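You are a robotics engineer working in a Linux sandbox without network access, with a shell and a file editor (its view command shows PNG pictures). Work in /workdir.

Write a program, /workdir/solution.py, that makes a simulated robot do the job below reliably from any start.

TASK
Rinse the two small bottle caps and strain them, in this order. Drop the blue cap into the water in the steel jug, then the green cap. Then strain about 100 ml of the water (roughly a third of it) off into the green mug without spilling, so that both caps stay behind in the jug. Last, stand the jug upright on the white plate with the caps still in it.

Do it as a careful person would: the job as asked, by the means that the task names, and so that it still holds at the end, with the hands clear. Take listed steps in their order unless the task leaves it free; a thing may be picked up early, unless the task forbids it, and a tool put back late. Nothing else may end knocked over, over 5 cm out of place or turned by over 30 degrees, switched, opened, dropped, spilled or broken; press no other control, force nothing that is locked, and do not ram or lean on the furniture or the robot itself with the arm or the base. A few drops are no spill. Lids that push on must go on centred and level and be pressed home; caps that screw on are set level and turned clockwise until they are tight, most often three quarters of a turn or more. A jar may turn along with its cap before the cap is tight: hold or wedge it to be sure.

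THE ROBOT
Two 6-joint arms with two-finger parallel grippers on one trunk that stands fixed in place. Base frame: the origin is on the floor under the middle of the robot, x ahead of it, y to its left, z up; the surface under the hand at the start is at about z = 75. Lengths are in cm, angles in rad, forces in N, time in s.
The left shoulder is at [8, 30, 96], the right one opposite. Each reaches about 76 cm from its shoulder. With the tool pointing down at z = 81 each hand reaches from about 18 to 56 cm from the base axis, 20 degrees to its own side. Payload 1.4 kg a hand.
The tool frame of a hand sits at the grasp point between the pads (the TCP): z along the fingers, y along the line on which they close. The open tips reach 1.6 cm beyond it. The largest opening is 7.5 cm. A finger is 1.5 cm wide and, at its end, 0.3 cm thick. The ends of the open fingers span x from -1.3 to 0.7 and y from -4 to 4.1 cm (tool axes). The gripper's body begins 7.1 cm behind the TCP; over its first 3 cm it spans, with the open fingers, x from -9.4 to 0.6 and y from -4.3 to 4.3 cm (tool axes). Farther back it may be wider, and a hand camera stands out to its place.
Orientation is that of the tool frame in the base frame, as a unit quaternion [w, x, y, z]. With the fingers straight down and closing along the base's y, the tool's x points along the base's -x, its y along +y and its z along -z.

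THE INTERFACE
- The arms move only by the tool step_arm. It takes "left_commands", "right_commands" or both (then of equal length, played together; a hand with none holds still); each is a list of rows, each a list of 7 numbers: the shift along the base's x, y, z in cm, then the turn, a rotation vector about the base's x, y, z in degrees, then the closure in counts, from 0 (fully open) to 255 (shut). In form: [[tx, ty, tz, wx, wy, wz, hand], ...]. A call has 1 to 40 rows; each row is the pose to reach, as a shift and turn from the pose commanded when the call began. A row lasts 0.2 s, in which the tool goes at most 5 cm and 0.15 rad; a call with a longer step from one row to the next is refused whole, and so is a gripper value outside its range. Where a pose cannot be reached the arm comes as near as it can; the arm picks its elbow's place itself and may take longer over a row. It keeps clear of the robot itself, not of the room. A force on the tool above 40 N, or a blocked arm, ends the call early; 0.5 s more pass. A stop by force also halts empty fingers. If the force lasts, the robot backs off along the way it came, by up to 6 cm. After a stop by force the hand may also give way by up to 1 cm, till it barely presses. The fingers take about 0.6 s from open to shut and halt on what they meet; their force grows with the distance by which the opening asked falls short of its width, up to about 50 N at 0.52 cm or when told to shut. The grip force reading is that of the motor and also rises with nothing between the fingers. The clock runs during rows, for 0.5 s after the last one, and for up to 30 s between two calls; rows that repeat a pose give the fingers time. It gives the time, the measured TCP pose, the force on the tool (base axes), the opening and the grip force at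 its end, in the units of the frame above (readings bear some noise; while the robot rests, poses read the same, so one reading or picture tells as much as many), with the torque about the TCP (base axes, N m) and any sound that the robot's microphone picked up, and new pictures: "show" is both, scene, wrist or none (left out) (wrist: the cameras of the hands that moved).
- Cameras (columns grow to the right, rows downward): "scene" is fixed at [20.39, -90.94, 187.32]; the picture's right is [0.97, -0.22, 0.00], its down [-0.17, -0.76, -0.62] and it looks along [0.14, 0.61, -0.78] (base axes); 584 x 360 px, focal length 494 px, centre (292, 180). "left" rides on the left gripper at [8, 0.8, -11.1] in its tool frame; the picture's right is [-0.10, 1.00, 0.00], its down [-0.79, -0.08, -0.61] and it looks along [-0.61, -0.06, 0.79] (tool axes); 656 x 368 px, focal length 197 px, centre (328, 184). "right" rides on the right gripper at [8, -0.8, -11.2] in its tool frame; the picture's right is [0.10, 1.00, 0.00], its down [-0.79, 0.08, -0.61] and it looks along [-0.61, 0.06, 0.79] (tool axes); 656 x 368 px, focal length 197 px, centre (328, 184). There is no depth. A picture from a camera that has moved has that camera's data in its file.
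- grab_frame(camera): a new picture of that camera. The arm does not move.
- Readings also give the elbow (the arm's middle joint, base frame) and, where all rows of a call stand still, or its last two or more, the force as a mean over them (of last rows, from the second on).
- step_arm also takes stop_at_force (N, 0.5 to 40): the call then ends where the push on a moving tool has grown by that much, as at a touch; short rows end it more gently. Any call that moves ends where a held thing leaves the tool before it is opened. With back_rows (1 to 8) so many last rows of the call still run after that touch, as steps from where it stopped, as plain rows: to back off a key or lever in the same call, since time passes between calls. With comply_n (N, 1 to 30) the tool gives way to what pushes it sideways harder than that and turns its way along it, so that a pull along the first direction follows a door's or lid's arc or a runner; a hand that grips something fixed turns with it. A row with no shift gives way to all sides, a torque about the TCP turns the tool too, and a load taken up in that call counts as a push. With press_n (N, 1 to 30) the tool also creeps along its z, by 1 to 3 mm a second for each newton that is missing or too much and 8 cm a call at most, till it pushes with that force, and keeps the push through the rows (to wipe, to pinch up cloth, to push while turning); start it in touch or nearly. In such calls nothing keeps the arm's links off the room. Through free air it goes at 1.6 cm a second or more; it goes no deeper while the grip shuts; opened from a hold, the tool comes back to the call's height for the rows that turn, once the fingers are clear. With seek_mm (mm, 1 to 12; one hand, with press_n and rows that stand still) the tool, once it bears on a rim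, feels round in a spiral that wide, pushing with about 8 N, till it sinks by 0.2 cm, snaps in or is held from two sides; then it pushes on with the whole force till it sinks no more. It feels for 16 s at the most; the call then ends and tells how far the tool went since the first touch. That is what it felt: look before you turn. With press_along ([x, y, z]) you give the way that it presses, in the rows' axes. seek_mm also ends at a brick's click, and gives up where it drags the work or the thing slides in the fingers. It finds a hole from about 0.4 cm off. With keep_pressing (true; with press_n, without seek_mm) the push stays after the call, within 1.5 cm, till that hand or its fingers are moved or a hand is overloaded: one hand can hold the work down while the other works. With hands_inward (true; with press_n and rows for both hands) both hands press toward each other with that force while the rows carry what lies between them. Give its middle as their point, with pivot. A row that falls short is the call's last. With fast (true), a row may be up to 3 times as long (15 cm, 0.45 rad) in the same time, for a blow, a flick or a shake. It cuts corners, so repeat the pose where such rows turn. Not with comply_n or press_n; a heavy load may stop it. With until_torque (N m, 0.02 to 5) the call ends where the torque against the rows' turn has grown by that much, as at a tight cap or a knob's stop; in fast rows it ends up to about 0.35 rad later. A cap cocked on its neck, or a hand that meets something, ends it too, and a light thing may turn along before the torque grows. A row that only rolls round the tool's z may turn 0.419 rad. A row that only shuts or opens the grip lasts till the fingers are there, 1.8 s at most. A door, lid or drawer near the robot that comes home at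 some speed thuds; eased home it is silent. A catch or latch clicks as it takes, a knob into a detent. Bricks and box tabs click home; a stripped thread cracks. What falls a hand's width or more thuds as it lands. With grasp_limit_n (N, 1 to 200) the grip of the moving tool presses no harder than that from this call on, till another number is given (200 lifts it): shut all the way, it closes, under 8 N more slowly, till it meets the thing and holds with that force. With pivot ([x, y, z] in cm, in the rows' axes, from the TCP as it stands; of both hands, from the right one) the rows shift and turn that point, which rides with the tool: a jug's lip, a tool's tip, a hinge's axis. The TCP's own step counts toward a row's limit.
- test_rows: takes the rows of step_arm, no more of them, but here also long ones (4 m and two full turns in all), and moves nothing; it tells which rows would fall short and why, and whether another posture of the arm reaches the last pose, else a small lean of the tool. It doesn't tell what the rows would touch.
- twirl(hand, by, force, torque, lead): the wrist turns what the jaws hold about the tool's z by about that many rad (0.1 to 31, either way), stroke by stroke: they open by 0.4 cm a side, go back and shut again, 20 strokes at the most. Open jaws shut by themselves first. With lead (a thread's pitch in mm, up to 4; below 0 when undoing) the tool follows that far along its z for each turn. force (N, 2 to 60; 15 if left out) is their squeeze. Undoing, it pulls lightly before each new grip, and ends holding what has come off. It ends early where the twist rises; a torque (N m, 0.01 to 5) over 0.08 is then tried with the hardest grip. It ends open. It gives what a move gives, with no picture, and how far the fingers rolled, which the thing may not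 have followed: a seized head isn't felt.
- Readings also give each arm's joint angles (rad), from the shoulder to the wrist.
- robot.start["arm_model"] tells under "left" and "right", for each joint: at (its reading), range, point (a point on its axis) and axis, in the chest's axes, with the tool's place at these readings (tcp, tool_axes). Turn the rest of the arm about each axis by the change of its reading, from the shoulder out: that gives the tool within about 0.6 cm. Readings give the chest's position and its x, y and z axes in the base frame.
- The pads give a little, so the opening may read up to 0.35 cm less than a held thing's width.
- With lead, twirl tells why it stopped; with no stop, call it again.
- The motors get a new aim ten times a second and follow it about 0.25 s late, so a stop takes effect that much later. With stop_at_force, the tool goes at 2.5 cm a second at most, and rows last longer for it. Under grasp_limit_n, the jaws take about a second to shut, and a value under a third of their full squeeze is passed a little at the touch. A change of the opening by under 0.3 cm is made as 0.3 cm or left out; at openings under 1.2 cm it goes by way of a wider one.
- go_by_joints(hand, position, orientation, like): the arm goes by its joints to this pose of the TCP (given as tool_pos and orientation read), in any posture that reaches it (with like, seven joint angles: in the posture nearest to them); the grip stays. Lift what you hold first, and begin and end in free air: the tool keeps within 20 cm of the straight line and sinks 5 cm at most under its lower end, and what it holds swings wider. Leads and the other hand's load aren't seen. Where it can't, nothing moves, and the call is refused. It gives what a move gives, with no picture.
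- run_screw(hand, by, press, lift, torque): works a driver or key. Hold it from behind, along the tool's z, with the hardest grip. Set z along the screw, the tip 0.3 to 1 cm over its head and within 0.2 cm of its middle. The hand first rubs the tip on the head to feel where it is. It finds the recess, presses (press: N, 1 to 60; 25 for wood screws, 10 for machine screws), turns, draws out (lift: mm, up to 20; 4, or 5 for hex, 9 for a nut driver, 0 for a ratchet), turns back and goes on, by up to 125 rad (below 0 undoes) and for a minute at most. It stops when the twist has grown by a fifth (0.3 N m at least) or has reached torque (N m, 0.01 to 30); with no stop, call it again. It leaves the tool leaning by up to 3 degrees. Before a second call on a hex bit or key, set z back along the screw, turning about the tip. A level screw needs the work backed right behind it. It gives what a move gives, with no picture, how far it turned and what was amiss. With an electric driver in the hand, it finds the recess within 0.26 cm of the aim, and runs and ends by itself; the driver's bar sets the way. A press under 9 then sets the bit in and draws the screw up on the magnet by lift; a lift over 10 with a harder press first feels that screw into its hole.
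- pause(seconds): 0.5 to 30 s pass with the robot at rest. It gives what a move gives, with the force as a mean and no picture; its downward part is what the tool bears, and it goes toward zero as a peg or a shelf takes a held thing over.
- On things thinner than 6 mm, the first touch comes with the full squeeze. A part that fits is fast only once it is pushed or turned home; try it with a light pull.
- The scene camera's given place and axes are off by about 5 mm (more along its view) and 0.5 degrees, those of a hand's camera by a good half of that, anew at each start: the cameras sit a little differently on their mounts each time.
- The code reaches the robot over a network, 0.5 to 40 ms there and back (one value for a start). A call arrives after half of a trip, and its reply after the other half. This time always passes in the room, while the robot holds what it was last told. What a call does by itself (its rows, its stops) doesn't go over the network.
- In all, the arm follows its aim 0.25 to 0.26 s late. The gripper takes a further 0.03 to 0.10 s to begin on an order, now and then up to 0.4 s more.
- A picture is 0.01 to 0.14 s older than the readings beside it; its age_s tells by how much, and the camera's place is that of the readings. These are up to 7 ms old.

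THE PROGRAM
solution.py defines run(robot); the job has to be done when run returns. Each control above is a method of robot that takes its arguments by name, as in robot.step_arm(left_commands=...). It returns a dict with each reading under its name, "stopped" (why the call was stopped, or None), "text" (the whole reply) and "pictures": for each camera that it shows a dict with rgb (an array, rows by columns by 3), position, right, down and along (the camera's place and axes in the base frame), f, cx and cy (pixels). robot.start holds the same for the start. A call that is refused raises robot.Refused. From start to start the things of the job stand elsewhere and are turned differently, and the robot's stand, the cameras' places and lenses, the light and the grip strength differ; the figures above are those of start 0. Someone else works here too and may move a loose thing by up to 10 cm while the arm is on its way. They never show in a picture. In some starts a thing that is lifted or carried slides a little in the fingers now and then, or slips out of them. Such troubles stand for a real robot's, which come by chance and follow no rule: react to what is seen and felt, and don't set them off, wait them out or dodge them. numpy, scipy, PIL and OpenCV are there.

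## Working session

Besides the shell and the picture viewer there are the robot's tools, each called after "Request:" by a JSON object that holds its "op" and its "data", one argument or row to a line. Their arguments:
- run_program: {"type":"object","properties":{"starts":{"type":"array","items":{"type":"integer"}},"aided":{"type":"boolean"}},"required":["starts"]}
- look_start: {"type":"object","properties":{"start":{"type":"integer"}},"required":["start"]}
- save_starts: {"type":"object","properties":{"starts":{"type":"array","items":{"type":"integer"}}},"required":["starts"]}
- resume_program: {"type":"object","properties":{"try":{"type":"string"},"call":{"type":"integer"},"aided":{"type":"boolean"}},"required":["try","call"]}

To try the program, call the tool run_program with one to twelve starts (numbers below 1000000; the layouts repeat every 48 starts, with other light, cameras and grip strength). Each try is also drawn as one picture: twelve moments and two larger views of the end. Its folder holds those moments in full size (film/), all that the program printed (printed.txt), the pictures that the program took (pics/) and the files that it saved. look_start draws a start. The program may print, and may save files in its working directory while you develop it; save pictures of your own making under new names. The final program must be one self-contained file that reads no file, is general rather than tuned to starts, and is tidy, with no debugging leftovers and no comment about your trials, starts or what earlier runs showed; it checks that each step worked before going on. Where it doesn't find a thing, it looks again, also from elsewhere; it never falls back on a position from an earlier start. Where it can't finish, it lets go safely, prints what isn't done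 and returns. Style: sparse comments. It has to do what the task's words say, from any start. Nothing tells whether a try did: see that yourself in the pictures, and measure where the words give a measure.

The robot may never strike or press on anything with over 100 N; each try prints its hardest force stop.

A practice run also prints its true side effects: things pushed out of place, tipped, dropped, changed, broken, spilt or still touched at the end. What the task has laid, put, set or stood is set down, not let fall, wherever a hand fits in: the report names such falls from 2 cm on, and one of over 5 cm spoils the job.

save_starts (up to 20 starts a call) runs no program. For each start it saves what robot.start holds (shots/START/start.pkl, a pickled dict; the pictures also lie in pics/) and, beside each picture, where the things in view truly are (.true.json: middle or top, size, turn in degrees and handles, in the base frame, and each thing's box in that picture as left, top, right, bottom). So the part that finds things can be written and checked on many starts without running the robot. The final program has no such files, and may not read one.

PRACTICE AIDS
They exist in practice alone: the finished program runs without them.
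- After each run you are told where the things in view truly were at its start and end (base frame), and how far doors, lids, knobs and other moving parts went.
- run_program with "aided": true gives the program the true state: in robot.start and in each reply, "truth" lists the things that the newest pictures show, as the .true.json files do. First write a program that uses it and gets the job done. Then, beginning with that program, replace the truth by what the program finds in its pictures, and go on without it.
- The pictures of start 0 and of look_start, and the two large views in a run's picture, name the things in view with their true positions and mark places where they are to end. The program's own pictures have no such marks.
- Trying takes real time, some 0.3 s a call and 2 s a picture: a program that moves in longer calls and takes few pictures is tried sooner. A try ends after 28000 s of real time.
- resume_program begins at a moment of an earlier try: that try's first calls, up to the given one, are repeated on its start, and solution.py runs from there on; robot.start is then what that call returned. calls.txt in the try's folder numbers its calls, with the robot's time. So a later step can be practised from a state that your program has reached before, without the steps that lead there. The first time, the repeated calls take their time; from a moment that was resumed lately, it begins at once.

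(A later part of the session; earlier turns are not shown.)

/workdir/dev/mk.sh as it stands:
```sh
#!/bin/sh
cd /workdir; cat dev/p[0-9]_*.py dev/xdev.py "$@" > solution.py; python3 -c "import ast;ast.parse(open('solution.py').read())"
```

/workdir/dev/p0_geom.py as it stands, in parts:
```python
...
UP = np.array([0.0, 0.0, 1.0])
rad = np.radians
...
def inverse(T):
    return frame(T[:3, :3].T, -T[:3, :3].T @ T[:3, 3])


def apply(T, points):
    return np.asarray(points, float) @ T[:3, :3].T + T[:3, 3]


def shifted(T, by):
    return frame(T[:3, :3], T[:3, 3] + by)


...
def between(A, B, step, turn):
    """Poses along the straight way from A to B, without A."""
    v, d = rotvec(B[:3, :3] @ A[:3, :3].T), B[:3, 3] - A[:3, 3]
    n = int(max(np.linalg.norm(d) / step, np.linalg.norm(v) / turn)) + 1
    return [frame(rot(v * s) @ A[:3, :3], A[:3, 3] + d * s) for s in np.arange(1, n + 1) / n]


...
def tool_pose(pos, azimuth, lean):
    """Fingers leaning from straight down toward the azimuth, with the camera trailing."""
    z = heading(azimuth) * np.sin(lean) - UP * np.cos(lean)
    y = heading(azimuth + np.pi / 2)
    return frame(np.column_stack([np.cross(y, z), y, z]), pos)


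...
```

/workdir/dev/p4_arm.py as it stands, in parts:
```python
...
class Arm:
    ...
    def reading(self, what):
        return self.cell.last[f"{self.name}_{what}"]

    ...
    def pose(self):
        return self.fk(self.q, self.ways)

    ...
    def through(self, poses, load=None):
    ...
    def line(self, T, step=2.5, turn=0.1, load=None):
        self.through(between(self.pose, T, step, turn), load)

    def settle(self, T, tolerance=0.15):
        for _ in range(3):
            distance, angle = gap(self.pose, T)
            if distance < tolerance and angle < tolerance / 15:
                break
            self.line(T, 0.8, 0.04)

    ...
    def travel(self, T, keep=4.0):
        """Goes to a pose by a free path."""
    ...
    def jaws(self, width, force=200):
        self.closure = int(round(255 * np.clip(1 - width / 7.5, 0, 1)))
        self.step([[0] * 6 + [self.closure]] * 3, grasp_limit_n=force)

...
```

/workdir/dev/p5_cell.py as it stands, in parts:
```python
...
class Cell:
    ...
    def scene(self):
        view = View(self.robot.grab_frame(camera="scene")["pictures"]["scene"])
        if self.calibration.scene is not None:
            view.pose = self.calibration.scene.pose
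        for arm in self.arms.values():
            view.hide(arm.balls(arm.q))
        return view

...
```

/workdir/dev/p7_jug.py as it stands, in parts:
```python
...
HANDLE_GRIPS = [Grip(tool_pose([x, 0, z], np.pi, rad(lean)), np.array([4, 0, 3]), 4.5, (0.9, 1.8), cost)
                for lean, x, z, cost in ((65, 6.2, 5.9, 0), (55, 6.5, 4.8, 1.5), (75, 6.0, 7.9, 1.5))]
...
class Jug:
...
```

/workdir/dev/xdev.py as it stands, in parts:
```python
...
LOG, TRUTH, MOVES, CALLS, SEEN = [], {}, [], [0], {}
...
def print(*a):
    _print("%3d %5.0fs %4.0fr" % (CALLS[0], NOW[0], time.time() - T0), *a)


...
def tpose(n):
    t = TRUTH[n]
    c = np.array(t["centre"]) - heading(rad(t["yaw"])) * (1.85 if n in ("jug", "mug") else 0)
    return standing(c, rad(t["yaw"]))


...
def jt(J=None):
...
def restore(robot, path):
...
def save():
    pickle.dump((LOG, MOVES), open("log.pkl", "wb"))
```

View /workdir/dev/v.png

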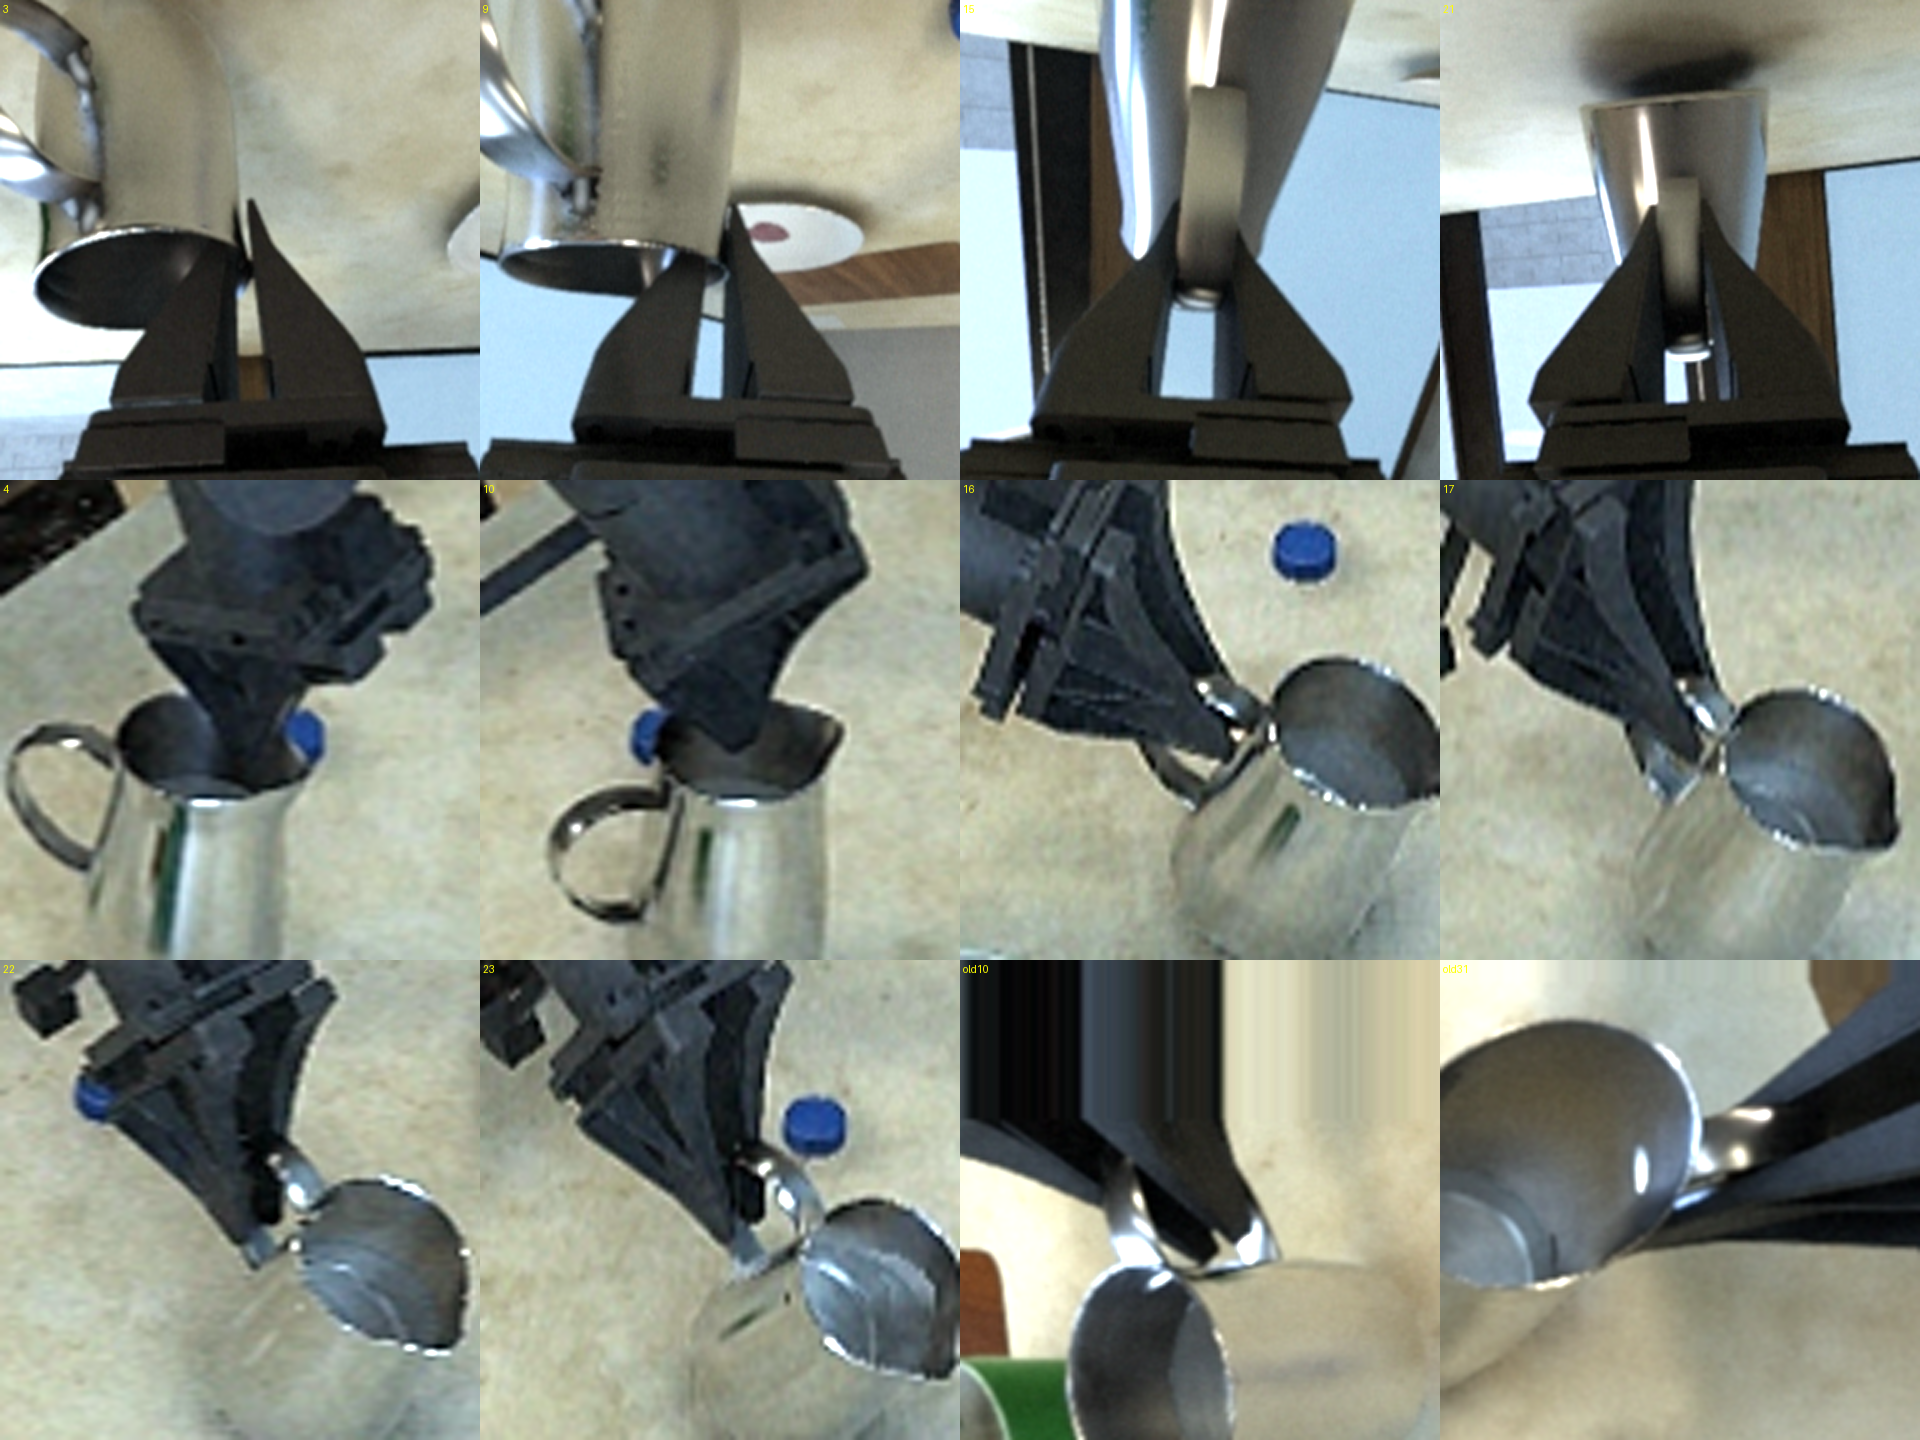

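```bash
cd /workdir; cat > dev/x8.py <<'E'


def run(robot):
    cell = restore(robot, "/workdir/runs/007_start6/s1.pkl")
    try:
        go(cell)
    finally:
        save()


def go(cell):
    L, R = cell.arms["left"], cell.arms["right"]
    jug = Jug(cell)
    jug.water = 268
    first = True
    for lean, x, z in [(65, 6.2, 5.9), (65, 5.7, 5.9), (65, 6.9, 6.2), (65, 6.2, 6.6), (65, 6.2, 5.3), (70, 6.2, 6.3), (55, 6.0, 5.7), (45, 6.0, 5.9), (75, 6, 7.9), (75, 6.2, 7.0)]:
        g = HANDLE_GRIPS[0]._replace(pose=tool_pose([x, 0, z], np.pi, rad(lean)))
        cell.scene()
        J = cell.things["jug"] = shifted(tpose("jug"), [-0.7, 0.2, 0])
        T = J @ g.pose
        back = shifted(T, J[:3, :3] @ g.back)
        if first:
            R.jaws(4.5); R.travel(shifted(back, UP * 5)); first = False
        R.line(back, 1.5); R.line(T, 0.8); R.settle(T, 0.15)
        print("----", lean, x, z, R.pose[:3, 3] - T[:3, 3])
        R.jaws(0)
        R.load_at = apply(inverse(g.pose), [0, 0, 4])
        R.through([shifted(T, UP * z) for z in np.linspace(0, 0.8, 8)], load=jug.kg)
        R.line(shifted(T, UP * 2), 0.7); R.settle(shifted(T, UP * 2), 0.3)
        for force in (200, 38, 28, 20, 14):
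            if force < 200:
                R.jaws(0, force)
            cell.scene()
            print(force, R.width, R.reading("grip_force"), jt(R.pose @ inverse(g.pose)))
            if TRUTH["jug"]["tilt"] > 7:
                break
        R.through(between(R.pose, T, 0.3, 0.1), load=0.0)
        R.jaws(4.5)
        R.line(back, 1.0)
E
dev/mk.sh dev/x8.py
```

```text
(no output)
```

Request:
{"op": "resume_program", "data": {
  "try": "007_start6",
  "call": 40,
  "aided": true
}}

```text
start 6: the program ran to its end; ended at 307 s after 156 calls; force stops 0; side effects: none; picture: runs/012_start6/film.png
truly, at the start (base frame, cm): lid middle [37.0, 19.1, 75.6], turned -90.0 degrees; steel milk jug middle [42.5, 4.1, 80.5], turned -153.0 degrees; lid middle [31.0, -1.9, 75.5], turned -90.0 degrees; mug middle [50.0, -16.6, 79.7], turned -89.0 degrees; side plate middle [58.4, 37.9, 76.0], turned -142.0 degrees
truly, at the end (base frame, cm): lid middle [37.0, 19.1, 75.6], turned -90.0 degrees; steel milk jug middle [42.1, 2.7, 80.5], turned -136.0 degrees; lid middle [31.0, -1.9, 75.5], turned -90.0 degrees; mug middle [50.0, -16.6, 79.7], turned -89.0 degrees; side plate middle [58.4, 37.9, 76.0], turned -142.0 degrees
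1) | believed [41.63  3.9  82.3 ] yaw -143 tilt 0.4
142   243s  188r    shut right 1.24 32.6
143   243s  189r 38 1.24 32.6 true [42.3, 3.8, 82.6] yaw -143.0 tilt 0 (call 143) | believed [41.62  3.84 82.37] yaw -143 tilt 0.5
144   244s  190r    shut right 1.26 27.4
145   244s  191r 28 1.26 27.4 true [42.4, 3.8, 82.5] yaw -143.0 tilt 1 (call 145) | believed [41.66  3.88 82.42] yaw -143 tilt 0.4
146   245s  192r    shut right 1.26 22.0
147   245s  193r 20 1.26 22.0 true [42.4, 3.7, 82.4] yaw -143.0 tilt 2 (call 147) | believed [41.63  3.9  82.42] yaw -143 tilt 0.4
148   246s  198r    shut right 1.26 16.5
149   246s  198r 14 1.26 16.5 true [42.3, 3.6, 81.7] yaw -143.0 tilt 13 (call 149) | believed [41.89  3.95 82.67] yaw -143 tilt 0.3
150   248s  201r    off right [0.52 0.41 1.4 ] 2.7 deg load 0.00
152   252s  208r    off right [-0.18 -0.49 -1.34] 1.1 deg load 0.00
158   259s  215r ---- 45 6.0 5.9 [ 0.2  -0.04  0.07]
159   260s  216r    shut right 1.24 53.4
164   266s  225r 200 1.24 52.8 true [42.4, 4.1, 82.6] yaw -143.0 tilt 3 (call 164) | believed [42.04  4.35 82.65] yaw -144 tilt 0.1
165   267s  226r    shut right 1.26 33.1
166   267s  227r 38 1.26 33.1 true [42.5, 4.2, 82.6] yaw -143.0 tilt 3 (call 166) | believed [42.05  4.45 82.72] yaw -144 tilt 0.3
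167   268s  228r    shut right 1.26 26.3
168   268s  229r 28 1.26 26.3 true [42.4, 4.3, 82.7] yaw -143.0 tilt 3 (call 168) | believed [42.06  4.45 82.71] yaw -144 tilt 0.4
169   269s  231r    shut right 1.26 21.3
170   269s  231r 20 1.26 21.3 true [42.5, 4.2, 82.7] yaw -143.0 tilt 3 (call 170) | believed [42.08  4.42 82.72] yaw -144 tilt 0.3
171   270s  233r    shut right 1.26 16.3
172   270s  234r 14 1.26 16.3 true [42.4, 4.3, 82.7] yaw -143.0 tilt 3 (call 172) | believed [42.03  4.48 82.71] yaw -144 tilt 0.5
175   276s  240r    off right [0.75 0.31 0.31] 1.3 deg load 0.00
179   282s  248r ---- 75 6 7.9 [0.05 0.02 0.08]
180   283s  249r    shut right 1.43 52.8
183   287s  254r 200 1.43 53.0 true [41.5, 3.0, 81.8] yaw -144.0 tilt 15 (call 183) | believed [41.8   3.83 82.38] yaw -144 tilt 0.3
184   289s  257r    off right [0.36 0.44 1.69] 3.3 deg load 0.00
190   296s  273r ---- 75 6.2 7.0 [-0.03  0.1  -0.01]
191   298s  275r    shut right 1.32 52.8
192   300s  278r    off right [0.28 0.31 0.81] 1.6 deg load 0.45
194   301s  280r 200 1.32 53.4 true [41.4, 2.2, 81.7] yaw -136.0 tilt 13 (call 194) | believed [41.36  3.13 82.4 ] yaw -136 tilt 0.2
197   307s  287r    off right [ 0.02 -0.36 -0.79] 1.6 deg load 0.00
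```

```bash
cd /workdir; cat runs/012_start6/printed.txt | grep -v shut
```

```text
 50   132s   19r ---- 65 6.2 5.9 [-0.   -0.12 -0.15]
 54   137s   25r 200 1.28 52.8 true [42.2, 4.2, 82.1] yaw -152.0 tilt 5 (call 54) | believed [41.65  4.22 82.36] yaw -153 tilt 0.7
 56   138s   27r 38 1.3 32.8 true [42.3, 4.3, 81.6] yaw -152.0 tilt 12 (call 56) | believed [41.69  4.36 82.51] yaw -153 tilt 0.2
 57   140s   29r    off right [0.58 0.51 1.66] 3.3 deg load 0.00
 59   143s   42r    off right [-0.08 -0.26 -0.67] 1.7 deg load 0.00
 62   146s   45r ---- 65 5.7 5.9 [-0.04  0.1   0.01]
 66   152s   52r 200 1.24 52.8 true [42.6, 3.9, 82.6] yaw -146.0 tilt 0 (call 66) | believed [41.8   3.92 82.32] yaw -146 tilt 0.2
 68   153s   53r 38 1.24 31.9 true [42.6, 3.8, 82.5] yaw -146.0 tilt 0 (call 68) | believed [41.72  3.98 82.3 ] yaw -146 tilt 0.3
 70   154s   55r 28 1.24 27.1 true [42.6, 3.8, 82.6] yaw -146.0 tilt 0 (call 70) | believed [41.72  3.98 82.3 ] yaw -146 tilt 0.3
 72   155s   58r 20 1.26 21.6 true [42.6, 3.8, 82.5] yaw -146.0 tilt 0 (call 72) | believed [41.72  3.98 82.3 ] yaw -146 tilt 0.3
 74   156s   60r 14 1.26 15.7 true [42.6, 3.8, 82.5] yaw -146.0 tilt 0 (call 74) | believed [41.72  3.98 82.3 ] yaw -146 tilt 0.3
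 77   162s   64r    off right [0.52 0.34 0.6 ] 1.8 deg load 0.00
 81   166s   68r ---- 65 6.9 6.2 [0.06 0.08 0.08]
 85   171s   75r 200 1.36 52.8 true [42.3, 3.3, 81.8] yaw -146.0 tilt 6 (call 85) | believed [41.61  3.46 82.25] yaw -146 tilt 0.6
 87   172s   77r 38 1.36 32.8 true [42.1, 3.3, 81.5] yaw -146.0 tilt 10 (call 87) | believed [41.6   3.41 82.26] yaw -146 tilt 0.8
 88   174s   80r    off right [0.51 0.54 1.34] 3.1 deg load 0.00
 90   178s   95r    off right [-0.49 -0.24 -1.14] 0.9 deg load 0.00
 96   184s  100r ---- 65 6.2 6.6 [-0.16  0.08 -0.05]
 98   188s  104r    off right [-0.16 -0.24 -0.58] 1.3 deg load 0.45
100   189s  107r 200 1.28 53.4 true [43.1, 4.2, 82.8] yaw -147.0 tilt 0 (call 100) | believed [42.2   4.26 82.53] yaw -146 tilt 0.1
102   190s  114r 38 1.3 32.8 true [42.3, 3.5, 81.8] yaw -147.0 tilt 15 (call 102) | believed [42.22  4.32 82.62] yaw -146 tilt 0.2
103   193s  129r    off right [0.33 0.36 1.17] 2.5 deg load 0.00
109   201s  141r ---- 65 6.2 5.3 [ 0.01  0.01 -0.03]
111   204s  144r    off right [0.66 0.57 1.22] 3.1 deg load 0.45
112   205s  145r    off right [0.39 0.29 0.5 ] 1.2 deg load 0.45
116   208s  149r 200 1.34 52.8 true [43.1, 3.8, 81.9] yaw -143.0 tilt 16 (call 116) | believed [42.2   3.97 82.98] yaw -142 tilt 0.9
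119   214s  153r    off right [-0.37 -0.83 -1.19] 2.7 deg load 0.00
123   218s  157r ---- 70 6.2 6.3 [0.08 0.07 0.03]
127   224s  163r 200 1.26 53.1 true [42.8, 3.7, 82.8] yaw -143.0 tilt 0 (call 127) | believed [42.16  3.94 82.62] yaw -143 tilt 0.3
129   225s  168r 38 1.28 32.9 true [42.3, 3.3, 82.1] yaw -143.0 tilt 9 (call 129) | believed [42.11  3.89 82.54] yaw -143 tilt 0.4
137   236s  181r ---- 55 6.0 5.7 [0.07 0.07 0.01]
139   240s  185r    off right [-0.34 -0.19 -0.59] 1.1 deg load 0.45
141   241s  187r 200 1.24 53.0 true [42.3, 3.8, 82.5] yaw -143.0 tilt 0 (call 141) | believed [41.63  3.9  82.3 ] yaw -143 tilt 0.4
143   243s  189r 38 1.24 32.6 true [42.3, 3.8, 82.6] yaw -143.0 tilt 0 (call 143) | believed [41.62  3.84 82.37] yaw -143 tilt 0.5
145   244s  191r 28 1.26 27.4 true [42.4, 3.8, 82.5] yaw -143.0 tilt 1 (call 145) | believed [41.66  3.88 82.42] yaw -143 tilt 0.4
147   245s  193r 20 1.26 22.0 true [42.4, 3.7, 82.4] yaw -143.0 tilt 2 (call 147) | believed [41.63  3.9  82.42] yaw -143 tilt 0.4
149   246s  198r 14 1.26 16.5 true [42.3, 3.6, 81.7] yaw -143.0 tilt 13 (call 149) | believed [41.89  3.95 82.67] yaw -143 tilt 0.3
150   248s  201r    off right [0.52 0.41 1.4 ] 2.7 deg load 0.00
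152   252s  208r    off right [-0.18 -0.49 -1.34] 1.1 deg load 0.00
158   259s  215r ---- 45 6.0 5.9 [ 0.2  -0.04  0.07]
164   266s  225r 200 1.24 52.8 true [42.4, 4.1, 82.6] yaw -143.0 tilt 3 (call 164) | believed [42.04  4.35 82.65] yaw -144 tilt 0.1
166   267s  227r 38 1.26 33.1 true [42.5, 4.2, 82.6] yaw -143.0 tilt 3 (call 166) | believed [42.05  4.45 82.72] yaw -144 tilt 0.3
168   268s  229r 28 1.26 26.3 true [42.4, 4.3, 82.7] yaw -143.0 tilt 3 (call 168) | believed [42.06  4.45 82.71] yaw -144 tilt 0.4
170   269s  231r 20 1.26 21.3 true [42.5, 4.2, 82.7] yaw -143.0 tilt 3 (call 170) | believed [42.08  4.42 82.72] yaw -144 tilt 0.3
172   270s  234r 14 1.26 16.3 true [42.4, 4.3, 82.7] yaw -143.0 tilt 3 (call 172) | believed [42.03  4.48 82.71] yaw -144 tilt 0.5
175   276s  240r    off right [0.75 0.31 0.31] 1.3 deg load 0.00
179   282s  248r ---- 75 6 7.9 [0.05 0.02 0.08]
183   287s  254r 200 1.43 53.0 true [41.5, 3.0, 81.8] yaw -144.0 tilt 15 (call 183) | believed [41.8   3.83 82.38] yaw -144 tilt 0.3
184   289s  257r    off right [0.36 0.44 1.69] 3.3 deg load 0.00
190   296s  273r ---- 75 6.2 7.0 [-0.03  0.1  -0.01]
192   300s  278r    off right [0.28 0.31 0.81] 1.6 deg load 0.45
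194   301s  280r 200 1.32 53.4 true [41.4, 2.2, 81.7] yaw -136.0 tilt 13 (call 194) | believed [41.36  3.13 82.4 ] yaw -136 tilt 0.2
197   307s  287r    off right [ 0.02 -0.36 -0.79] 1.6 deg load 0.00
```

```bash
cd /workdir; ls; ls dev; wc -l dev/p*.py; cat dev/p0_geom.py dev/p1_cal.py
```

```text
dev
pics
runs
shots
solution.py
start0
camerr.py
crop.png
crop.py
fake.py
kin.py
lib.py
m_right_0.png
m_scene_0.png
m_scene_12.png
mk.sh
mont.py
old
ortho.py
p0_geom.py
p1_cal.py
p2_plan.py
p3_see.py
p4_arm.py
p5_cell.py
p6_caps.py
p7_jug.py
p8_run.py
plan_test.py
reg0.py
shots23.pkl
shots6.pkl
t1.py
t10.py
t11.py
t12.py
t13.py
t14.py
t15.py
t16.py
t16b.py
t17.py
t18.py
t19.py
t2.py
t20.py
t21.py
t22.py
t23.py
t24.py
t25.py
t26.py
t27.py
t28.py
t29.py
t3.py
t30.py
t31.py
t32.py
t4.py
t5.py
t6.py
t7.py
t8.py
t9.py
tab.py
truepose.py
v.png
v.py
views.pkl
x1.py
x2.py
x3.py
x4.py
x5.py
x6.py
x7.py
x8.py
xbase.py
xcell.py
xdev.py
z.png
  180 dev/p0_geom.py
  271 dev/p1_cal.py
  140 dev/p2_plan.py
  156 dev/p3_see.py
  211 dev/p4_arm.py
  118 dev/p5_cell.py
  136 dev/p6_caps.py
  328 dev/p7_jug.py
    4 dev/p8_run.py
   31 dev/plan_test.py
 1575 total
import copy
from collections import namedtuple

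import cv2
import numpy as np
from scipy.optimize import least_squares
from scipy.spatial.transform import Rotation

TABLE = 75.0
UP = np.array([0.0, 0.0, 1.0])
rad = np.radians


# ---------------------------------------------------------------- geometry

def rot(vec):
    return cv2.Rodrigues(np.asarray(vec, float))[0]


def rotvec(R):
    return Rotation.from_matrix(R).as_rotvec()


def unit(v):
    v = np.asarray(v, float)
    return v / np.linalg.norm(v)


def frame(R, p):
    T = np.eye(4)
    T[:3, :3], T[:3, 3] = R, p
    return T


def inverse(T):
    return frame(T[:3, :3].T, -T[:3, :3].T @ T[:3, 3])


def apply(T, points):
    return np.asarray(points, float) @ T[:3, :3].T + T[:3, 3]


def shifted(T, by):
    return frame(T[:3, :3], T[:3, 3] + by)


def turned(T, vec, pivot):
    R = rot(vec)
    return frame(R @ T[:3, :3], pivot + R @ (T[:3, 3] - pivot))


def gap(A, B):
    """Distance and angle between two poses."""
    return np.linalg.norm(A[:3, 3] - B[:3, 3]), np.linalg.norm(rotvec(A[:3, :3] @ B[:3, :3].T))


def between(A, B, step, turn):
    """Poses along the straight way from A to B, without A."""
    v, d = rotvec(B[:3, :3] @ A[:3, :3].T), B[:3, 3] - A[:3, 3]
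    n = int(max(np.linalg.norm(d) / step, np.linalg.norm(v) / turn)) + 1
    return [frame(rot(v * s) @ A[:3, :3], A[:3, 3] + d * s) for s in np.arange(1, n + 1) / n]


def wrap(a):
    return (a + np.pi) % (2 * np.pi) - np.pi


def heading(a):
    return np.array([np.cos(a), np.sin(a), 0.0])


def bearing(v):
    return np.arctan2(v[1], v[0])


def standing(xy, yaw=0.0, lift=0.0):
    return frame(rot(UP * yaw), [xy[0], xy[1], TABLE + lift])


def tool_pose(pos, azimuth, lean):
    """Fingers leaning from straight down toward the azimuth, with the camera trailing."""
    z = heading(azimuth) * np.sin(lean) - UP * np.cos(lean)
    y = heading(azimuth + np.pi / 2)
    return frame(np.column_stack([np.cross(y, z), y, z]), pos)


def tips_at(pos, azimuth, lean):
    T = tool_pose(pos, azimuth, lean)
    return shifted(T, -1.6 * T[:3, 2])


def ring(radius, z, n=48):
    a = np.arange(n) * 2 * np.pi / n
    return np.column_stack([radius * np.cos(a), radius * np.sin(a), np.full(n, z)])


def blur(a, sigma):
    return cv2.GaussianBlur(a, (0, 0), sigma)


class Kinematics:
    """Six joints: a yaw, three parallel pitches, a wrist yaw and a roll."""
    JOINTS = [0, 1, 3, 4, 5, 6]

    def __init__(self, model, chest):
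        J = self.JOINTS
        self.at = np.array(model["at"])[J]
        self.range = np.array(model["range"])[J]
        self.point = P = np.array(model["point"])[J] + chest
        self.axis = A = np.array([unit(model["axis"][j]) for j in J])
        axes = Rotation.from_matrix(np.array(model["tool_axes"]).T).as_matrix()
        self.home = frame(axes, np.array(model["tcp"]) + chest)
        self.base = P[0] * [1, 1, 0]
        out = np.cross(A[1], UP)
        self.yaw0 = bearing(out)
        wrist = P[5] + A[5] * ((P[4] - P[5]) @ A[5])
        flat = [np.array([(p - self.base) @ out, p[2]]) for p in (P[1], P[2], P[3], wrist)]
        links = np.diff(flat, axis=0)
        self.shoulder = flat[0]
        self.length = np.linalg.norm(links, axis=1)
        self.slope0 = np.arctan2(links[:, 1], links[:, 0])
        self.wrist = apply(inverse(self.home), wrist)
        self.swing0 = np.arcsin(axes[:, 2] @ A[1])
        self.swing_sign = np.sign(np.cross(A[4], axes[:, 2]) @ A[1])
        self.roll_sign = np.sign(A[5] @ axes[:, 2])

    def chain(self, q):
        T, out = np.eye(4), []
        for p, a, d in zip(self.point, self.axis, q - self.at):
            R = rot(a * d)
            T = T @ frame(R, p - R @ p)
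            out.append(T)
        return out

    def fk(self, q):
        return self.chain(q)[-1] @ self.home

    def ik(self, T):
        """Elbow-up joint angles for a tool pose, or None beyond the reach."""
        z = T[:3, 2]
        w = apply(T, self.wrist) - self.base
        yaw = bearing(w)
        c, s = np.cos(yaw), np.sin(yaw)
        swing = np.arcsin(np.clip(z[1] * c - z[0] * s, -1, 1))
        pitch = wrap(np.arctan2(z[2], z[0] * c + z[1] * s) + np.pi / 2) - np.pi / 2
        a, b, hand = self.length
        d = np.array([np.hypot(w[0], w[1]) - hand * np.cos(pitch), w[2] - hand * np.sin(pitch)]) - self.shoulder
        cos_bend = (d @ d - a * a - b * b) / (2 * a * b)
        if abs(cos_bend) > 1:
            return None
        bend = np.arccos(cos_bend)
        upper = bearing(d) + np.arctan2(b * np.sin(bend), a + b * cos_bend)
        drop = self.slope0 - [upper, upper - bend, pitch]
        q = self.at + [wrap(yaw - self.yaw0) * self.axis[0, 2], drop[0], drop[1] - drop[0], drop[2] - drop[1],
                       (swing - self.swing0) * self.swing_sign, 0]
        M = self.fk(q)[:3, :3].T @ T[:3, :3]
        q[5] = wrap(q[5] + self.roll_sign * np.arctan2(M[1, 0], M[0, 0]))
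        return q

    def margin(self, q):
        """Room to the nearest joint stop; a straight elbow counts as one."""
        bend = self.slope0[0] - self.slope0[1] + q[2] - self.at[2]
        return min((q - self.range[:, 0]).min(), (self.range[:, 1] - q).min(), 0.5 * (bend - 0.1))

    def places(self, q):
        """Joint points, joint axes and the tool pose."""
        chain = self.chain(q)
        return (np.array([apply(T, p) for T, p in zip(chain, self.point)]),
                np.array([T[:3, :3] @ a for T, a in zip(chain, self.axis)]), chain[-1] @ self.home)

    def torques(self, q, load=0.0, load_at=(0, 0, 0)):
        """Rough gravity torques (N m), with a load (kg) at a place in the tool frame."""
        P, A, T = self.places(q)
        masses = [(1.2, (P[1] + P[2]) / 2, 2), (1.0, (P[2] + P[3]) / 2, 3), (0.4, P[3], 3), (0.4, P[4], 4),
                  (0.7, apply(T, [-4, 0, -10]), 6), (load, apply(T, load_at), 6)]
        out = np.zeros(6)
        for kg, c, n in masses:
            r = c - P[:n]
            out[:n] += 0.098 * kg * (r[:, 0] * A[:n, 1] - r[:, 1] * A[:n, 0])
        return out


# ---------------------------------------------------------------- cameras and self-calibration

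class View:
    """A picture with the pose of its camera."""

    def __init__(self, picture):
        axes = np.array([picture["right"], picture["down"], picture["along"]]).T
        self.pose = frame(Rotation.from_matrix(axes).as_matrix(), picture["position"])
        self.rgb = np.asarray(picture["rgb"], np.float32)
        self.f, self.centre = picture["f"], np.array([picture["cx"], picture["cy"]]) - 0.5
        self.free = np.ones(self.rgb.shape[:2], np.uint8)
        self.cache = {}

    @property
    def eye(self):
        return self.pose[:3, 3]

    def pixels(self, points):
        q = (np.asarray(points) - self.eye) @ self.pose[:3, :3]
        return np.where(q[..., 2:] > 0.5, q[..., :2] / np.maximum(q[..., 2:], 0.5) * self.f + self.centre, -1e4)

    def rays(self, pixels):
        """Directions in the camera's own axes."""
        u = (np.asarray(pixels) - self.centre) / self.f
        return np.concatenate([u, np.ones(u.shape[:-1] + (1,))], axis=-1)

    def on_plane(self, pixels, z):
        return hit_plane(self.pose, self.rays(pixels), z)

    def sample(self, image, points):
        """The image's values at a 2-d array of world points; 0 outside the picture."""
        u = self.pixels(points).astype(np.float32)
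        return cv2.remap(image, u[..., 0], u[..., 1], cv2.INTER_LINEAR)

    def feature(self, name):
        """Brightness or a hue against the table's colour; NaN where the picture is masked."""
        if not self.cache:
            table = np.dstack([*np.mgrid[28:80:1.0, -45:45:1.0], np.full((52, 90), TABLE)])
            colours = self.sample(self.rgb, table)[self.sample(self.free.astype(np.float32), table) > 0.99]
            if len(colours) < 50:
                colours = self.rgb.reshape(-1, 3)
            white = np.median(colours[colours[:, 2] >= np.median(colours[:, 2])], axis=0)
            r, g, b = cv2.split(np.log(blur(self.rgb, 0.6) / white + 0.05))
            hues = {"blue": (b - np.maximum(r, g)) / 0.5, "green": (g - np.maximum(r, b)) / 0.3,
                    "pink": np.minimum(r - g, r + 2 * b - 3 * g) / 0.3}
            self.cache = {k: np.clip(1.3 * a - 0.3, 0, 1) for k, a in hues.items()}
            self.cache["light"] = (r + g + b) / 3
            for a in self.cache.values():
                a[self.free == 0] = a[:2] = a[-2:] = a[:, :2] = a[:, -2:] = np.nan
        return self.cache[name]

    def probe(self, name, points):
        u = self.pixels(points).astype(np.float32)
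        return cv2.remap(self.feature(name), u[..., 0], u[..., 1], cv2.INTER_LINEAR, borderMode=cv2.BORDER_REPLICATE)

    def outline(self, points, grow=0):
        """Mask of the convex hull of world points."""
        mask = np.zeros(self.rgb.shape[:2], np.uint8)
        u = self.pixels(points)
        u = u[u[:, 0] > -1e4]
        if len(u) > 2:
            hull = cv2.convexHull(np.round(np.clip(u, -5000, 5000)).astype(np.int32))
            cv2.fillConvexPoly(mask, hull, 1)
            if grow:
                cv2.polylines(mask, [hull], True, 1, 2 * grow)
        return mask

    def hide(self, balls):
        for centre, radius in zip(balls[:, :3], balls[:, 3] + 0.7):
            ray = centre - self.eye
            if np.linalg.norm(ray) > radius and unit(ray) @ self.pose[:3, 2] > 0.3:
                across = unit(np.cross(ray, self.pose[:3, 1]))
                disc = ring(radius, 0, 12) @ [across, np.cross(unit(ray), across), UP]
                self.free &= 1 - self.outline(centre + disc)

    def without(self, things):
        """A copy in which these things are masked."""
        view = copy.copy(self)
        view.free, view.cache = self.free.copy(), {}
        for name, T in things.items():
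            for x, radius, height in COLUMNS[name]:
                column = np.vstack([ring(radius, 0, 16), ring(radius, height, 16)]) + [x, 0, 0]
                view.free &= 1 - self.outline(apply(T, column), 2)
        return view


def hit_plane(pose, rays, z):
    d = rays @ pose[:3, :3].T
    return pose[:3, 3] + d * ((z - pose[2, 3]) / np.minimum(d[..., 2:], -1e-3))


def nudged(pose, x, pivot):
    return shifted(turned(pose, x[3:], pivot), x[:3])


class TableMap:
    """The grain of the table top as the scene camera sees it. Hand pictures are located on it."""
    STEP, ORIGIN, SIZE = 0.2, np.array([8.0, -75.0]), (460, 750)

    def __init__(self, scene):
        i, j = np.indices(self.SIZE)
        self.points = np.dstack([self.ORIGIN[0] + self.STEP * i, self.ORIGIN[1] + self.STEP * j,
                                 np.full(self.SIZE, TABLE)])
        self.grain, self.known = self.texture(scene, scene.pose, 9.0)

    def texture(self, view, pose, reach):
        """Fine detail of the picture laid out on the table, without dark things and hard edges."""
        height = pose[2, 3] - TABLE
        points = apply(view.pose @ inverse(pose), self.points)
        light = np.log(view.rgb @ np.float32([0.25, 0.3, 0.45]) + 4)
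        light = view.sample(blur(light, max(0.3, 0.35 * view.f * self.STEP / height)), points)
        ok = view.sample(view.free.astype(np.float32), points) > 0.99
        ok &= np.linalg.norm(self.points[..., :2] - pose[:2, 3], axis=2) < reach * height
        if ok.any():
            ok &= light > np.percentile(light[ok], 70) - 0.7
        edge = np.hypot(*np.gradient(blur(light, 1.2))) > 0.035
        w = (cv2.dilate((edge | ~ok).astype(np.uint8), np.ones((5, 5))) == 0).astype(np.float32)

        def mean(a, sigma):
            return blur(a * w, sigma) / (blur(w, sigma) + 1e-4)

        detail = mean(light, 1.2) - mean(light, 5)
        return np.clip(detail / (np.sqrt(mean(detail ** 2, 15)) + 1e-3), -2.5, 2.5) * w, w

    def patches(self, view, pose, reach, half, span, stride):
        """Centres of textured patches and their correlation with the map over all shifts up to span."""
        grain, w = self.texture(view, pose, reach)
        size, pad = 2 * half + 1, half + span
        usable = (cv2.blur(w, (size, size)) > 0.45) & (cv2.blur(self.known, (size, size)) > 0.3)
        centres, scores = [], []
        for i, j in np.argwhere(usable[pad:-pad:stride, pad:-pad:stride]) * stride + pad:
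            own = np.s_[i - half:i + half + 1, j - half:j + half + 1]
            around = self.grain[i - pad:i + pad + 1, j - pad:j + pad + 1]
            scores.append(cv2.matchTemplate(around, grain[own], cv2.TM_CCORR) / size ** 2)
            centres.append(self.points[own][w[own] > 0].mean(axis=0))
        return np.array(centres), np.array(scores)

    def search(self, view, pivot, spread):
        """Coarse camera pose: the one for which most patches agree with the map."""
        pose, span = view.pose, 35
        centres, scores = self.patches(view, pose, 2.0, 20, span, 20)
        if len(centres) < 4:
            return pose
        scores = np.array([np.maximum(blur(s, 1.5), 0) ** 2 for s in scores])

        def merit(X):
            R = Rotation.from_rotvec(X[:, 3:]).as_matrix()
            eye = (pivot + R @ (pose[:3, 3] - pivot) + X[:, :3])[:, None]
            d = (centres - pose[:3, 3]) @ R.transpose(0, 2, 1)
            hits = eye + d * (TABLE - eye[..., 2:]) / np.minimum(d[..., 2:], -1e-3)
            k = np.clip(np.round((hits - centres) / self.STEP) + span, 0, 2 * span).astype(int)
            return scores[np.arange(len(centres)), k[..., 0], k[..., 1]].sum(axis=1)

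        dice = np.random.default_rng(0)
        X = dice.normal(size=(20000, 6)) * spread
        for scale in (0.3, 0.2, 0.1, 0.05):
            X = X[np.argsort(-merit(X))[:100]]
            X = np.vstack([X, np.repeat(X, 30, axis=0) + dice.normal(size=(3000, 6)) * spread * scale])
        return nudged(pose, X[np.argmax(merit(X))], pivot)

    def locate(self, view, pivot, doubt):
        """Corrects view.pose; doubt is its error (cm, rad). Gives matched rays and table points, or None."""
        spread = np.repeat(doubt, 3)
        pose = self.search(view, pivot, spread)
        x = np.r_[apply(pose @ inverse(view.pose), pivot) - pivot, rotvec(pose[:3, :3] @ view.pose[:3, :3].T)]
        for span in (8, 4):
            centres, scores = self.patches(view, pose, 2.5, 15, span, 12)
            found = [(c, peak(s)) for c, s in zip(centres, scores)]
            found = [(c, p) for c, p in found if p is not None and p[2] > 0.15]
            if len(found) < 12:
                return None
            seen, peaks = (np.array(a) for a in zip(*found))
            rays = (seen - pose[:3, 3]) @ pose[:3, :3]
            seen[:, :2] += (peaks[:, :2] - span) * self.STEP

            def misses(x):
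                return (hit_plane(nudged(view.pose, x, pivot), rays, TABLE) - seen)[:, :2] * peaks[:, 2:] / 0.04

            for scale in (span / 2, 1.0):
                x = least_squares(lambda x: np.r_[misses(x).ravel(), x / spread], x, loss="cauchy", f_scale=scale,
                                  x_scale=spread).x
            pose = nudged(view.pose, x, pivot)
        good = np.linalg.norm(misses(x), axis=1) / peaks[:, 2] * 0.04 < 0.2
        if good.sum() < max(12, 0.2 * len(centres)):
            return None
        view.pose = pose
        return rays[good], seen[good]


def peak(score):
    """Sub-pixel row, column and height of an inner maximum."""
    i, j = np.unravel_index(np.argmax(score), score.shape)
    if not (0 < i < score.shape[0] - 1 and 0 < j < score.shape[1] - 1):
        return None
    return (i + vertex(*score[i - 1:i + 2, j]), j + vertex(*score[i, j - 1:j + 2]), score[i, j])


def vertex(a, b, c):
    return (c - a) / (2 * (2 * b - a - c) + 1e-9)


class Calibration:
    """Errors of the arms and of the cameras' mounts, fitted to hand pictures located on the table."""
    FLEX = np.array([0.0, 0.001, 0.001, 0.009, 0.009, 0.0])
    PLAY = np.array([-0.0025, -0.001, 0.0, 0.0, -0.0004, -0.0004])
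    SLOP = np.array([0.0, 0.0, 0.0, 0.003, 0.0035, 0.0])
    # Per arm: joint offsets, camera shift and turn, shift and tilt of the arm's foot.
    ARM_SPREAD = [0.02] * 3 + [0.04] * 3 + [0.3] * 3 + [0.004] * 3 + [0.25] * 3 + [0.015] * 2
    # The scene camera's shift and turn, further flex, and the two arms.
    SPREAD = np.array([0.6] * 3 + [0.009] * 3 + [0.0007, 0.001, 0.004] + 2 * ARM_SPREAD)
    UNMODELLED = np.array([0.08] * 3 + [0.0025] * 3)

    def __init__(self, kinematics):
        self.kinematics = kinematics
        self.x = np.zeros(len(self.SPREAD))
        self.shots = []
        self.scene = self.scene_given = self.map = None

    def begin(self, scene):
        self.scene, self.scene_given, self.map = scene, scene.pose, TableMap(scene)

    def own(self, name, x=None):
        x = self.x if x is None else x
        return x[9:26] if name == "left" else x[26:43]

    def bias(self, name, torques, ways, x=None):
        """True joint angles less those read; ways tells in which sense each joint last turned."""
        x = self.x if x is None else x
        flex = self.FLEX + np.r_[0, x[6:9], x[8], 0]
        return self.own(name, x)[:6] + flex * torques + self.SLOP * np.tanh(torques / 0.1) + self.PLAY * ways

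    def mount(self, name, given, x=None):
        m = self.own(name, x)[6:12]
        return given @ frame(rot(m[3:]), m[:3])

    def foot(self, name, x=None):
        return nudged(np.eye(4), np.r_[self.own(name, x)[12:], 0], self.kinematics[name].point[0])

    def count(self, name):
        return sum(shot[0] == name for shot in self.shots)

    def doubt(self, name):
        n = self.count(name)
        return (1.2, 0.06) if n == 0 else (0.8, 0.03) if n < 5 else (0.4, 0.015)

    def add(self, name, state, given_mount, pose, rays, points):
        keep = np.linspace(0, len(rays) - 1, min(len(rays), 50)).astype(int)
        rays, points = rays[keep], points[keep]
        tcp = (pose @ inverse(given_mount))[:3, 3]
        sway = np.array([(hit_plane(nudged(pose, d, tcp), rays, TABLE) - hit_plane(pose, rays, TABLE))[:, :2].ravel()
                         for d in np.diag(self.UNMODELLED)])
        weight = np.linalg.inv(np.linalg.cholesky(sway.T @ sway + 0.15 ** 2 * np.eye(sway.shape[1])))
        self.shots.append((name, state, given_mount, rays, apply(inverse(self.scene.pose), points), weight))

    def misses(self, x):
        scene = nudged(self.scene_given, x[:6], self.scene_given[:3, 3])
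        out = [x / self.SPREAD]
        for name, (q, torques, ways), given, rays, scene_rays, weight in self.shots:
            tool = self.foot(name, x) @ self.kinematics[name].fk(q + self.bias(name, torques, ways, x))
            miss = hit_plane(tool @ self.mount(name, given, x), rays, TABLE) - hit_plane(scene, scene_rays, TABLE)
            out.append(weight @ miss[:, :2].ravel())
        return np.concatenate(out)

    def fit(self):
        steps = 3 if len(self.shots) < 12 else 2
        self.x = least_squares(self.misses, self.x, x_scale=self.SPREAD, max_nfev=steps + 1, loss="soft_l1",
                               f_scale=2).x
        self.scene.pose = nudged(self.scene_given, self.x[:6], self.scene_given[:3, 3])
        self.map = TableMap(self.scene)
```

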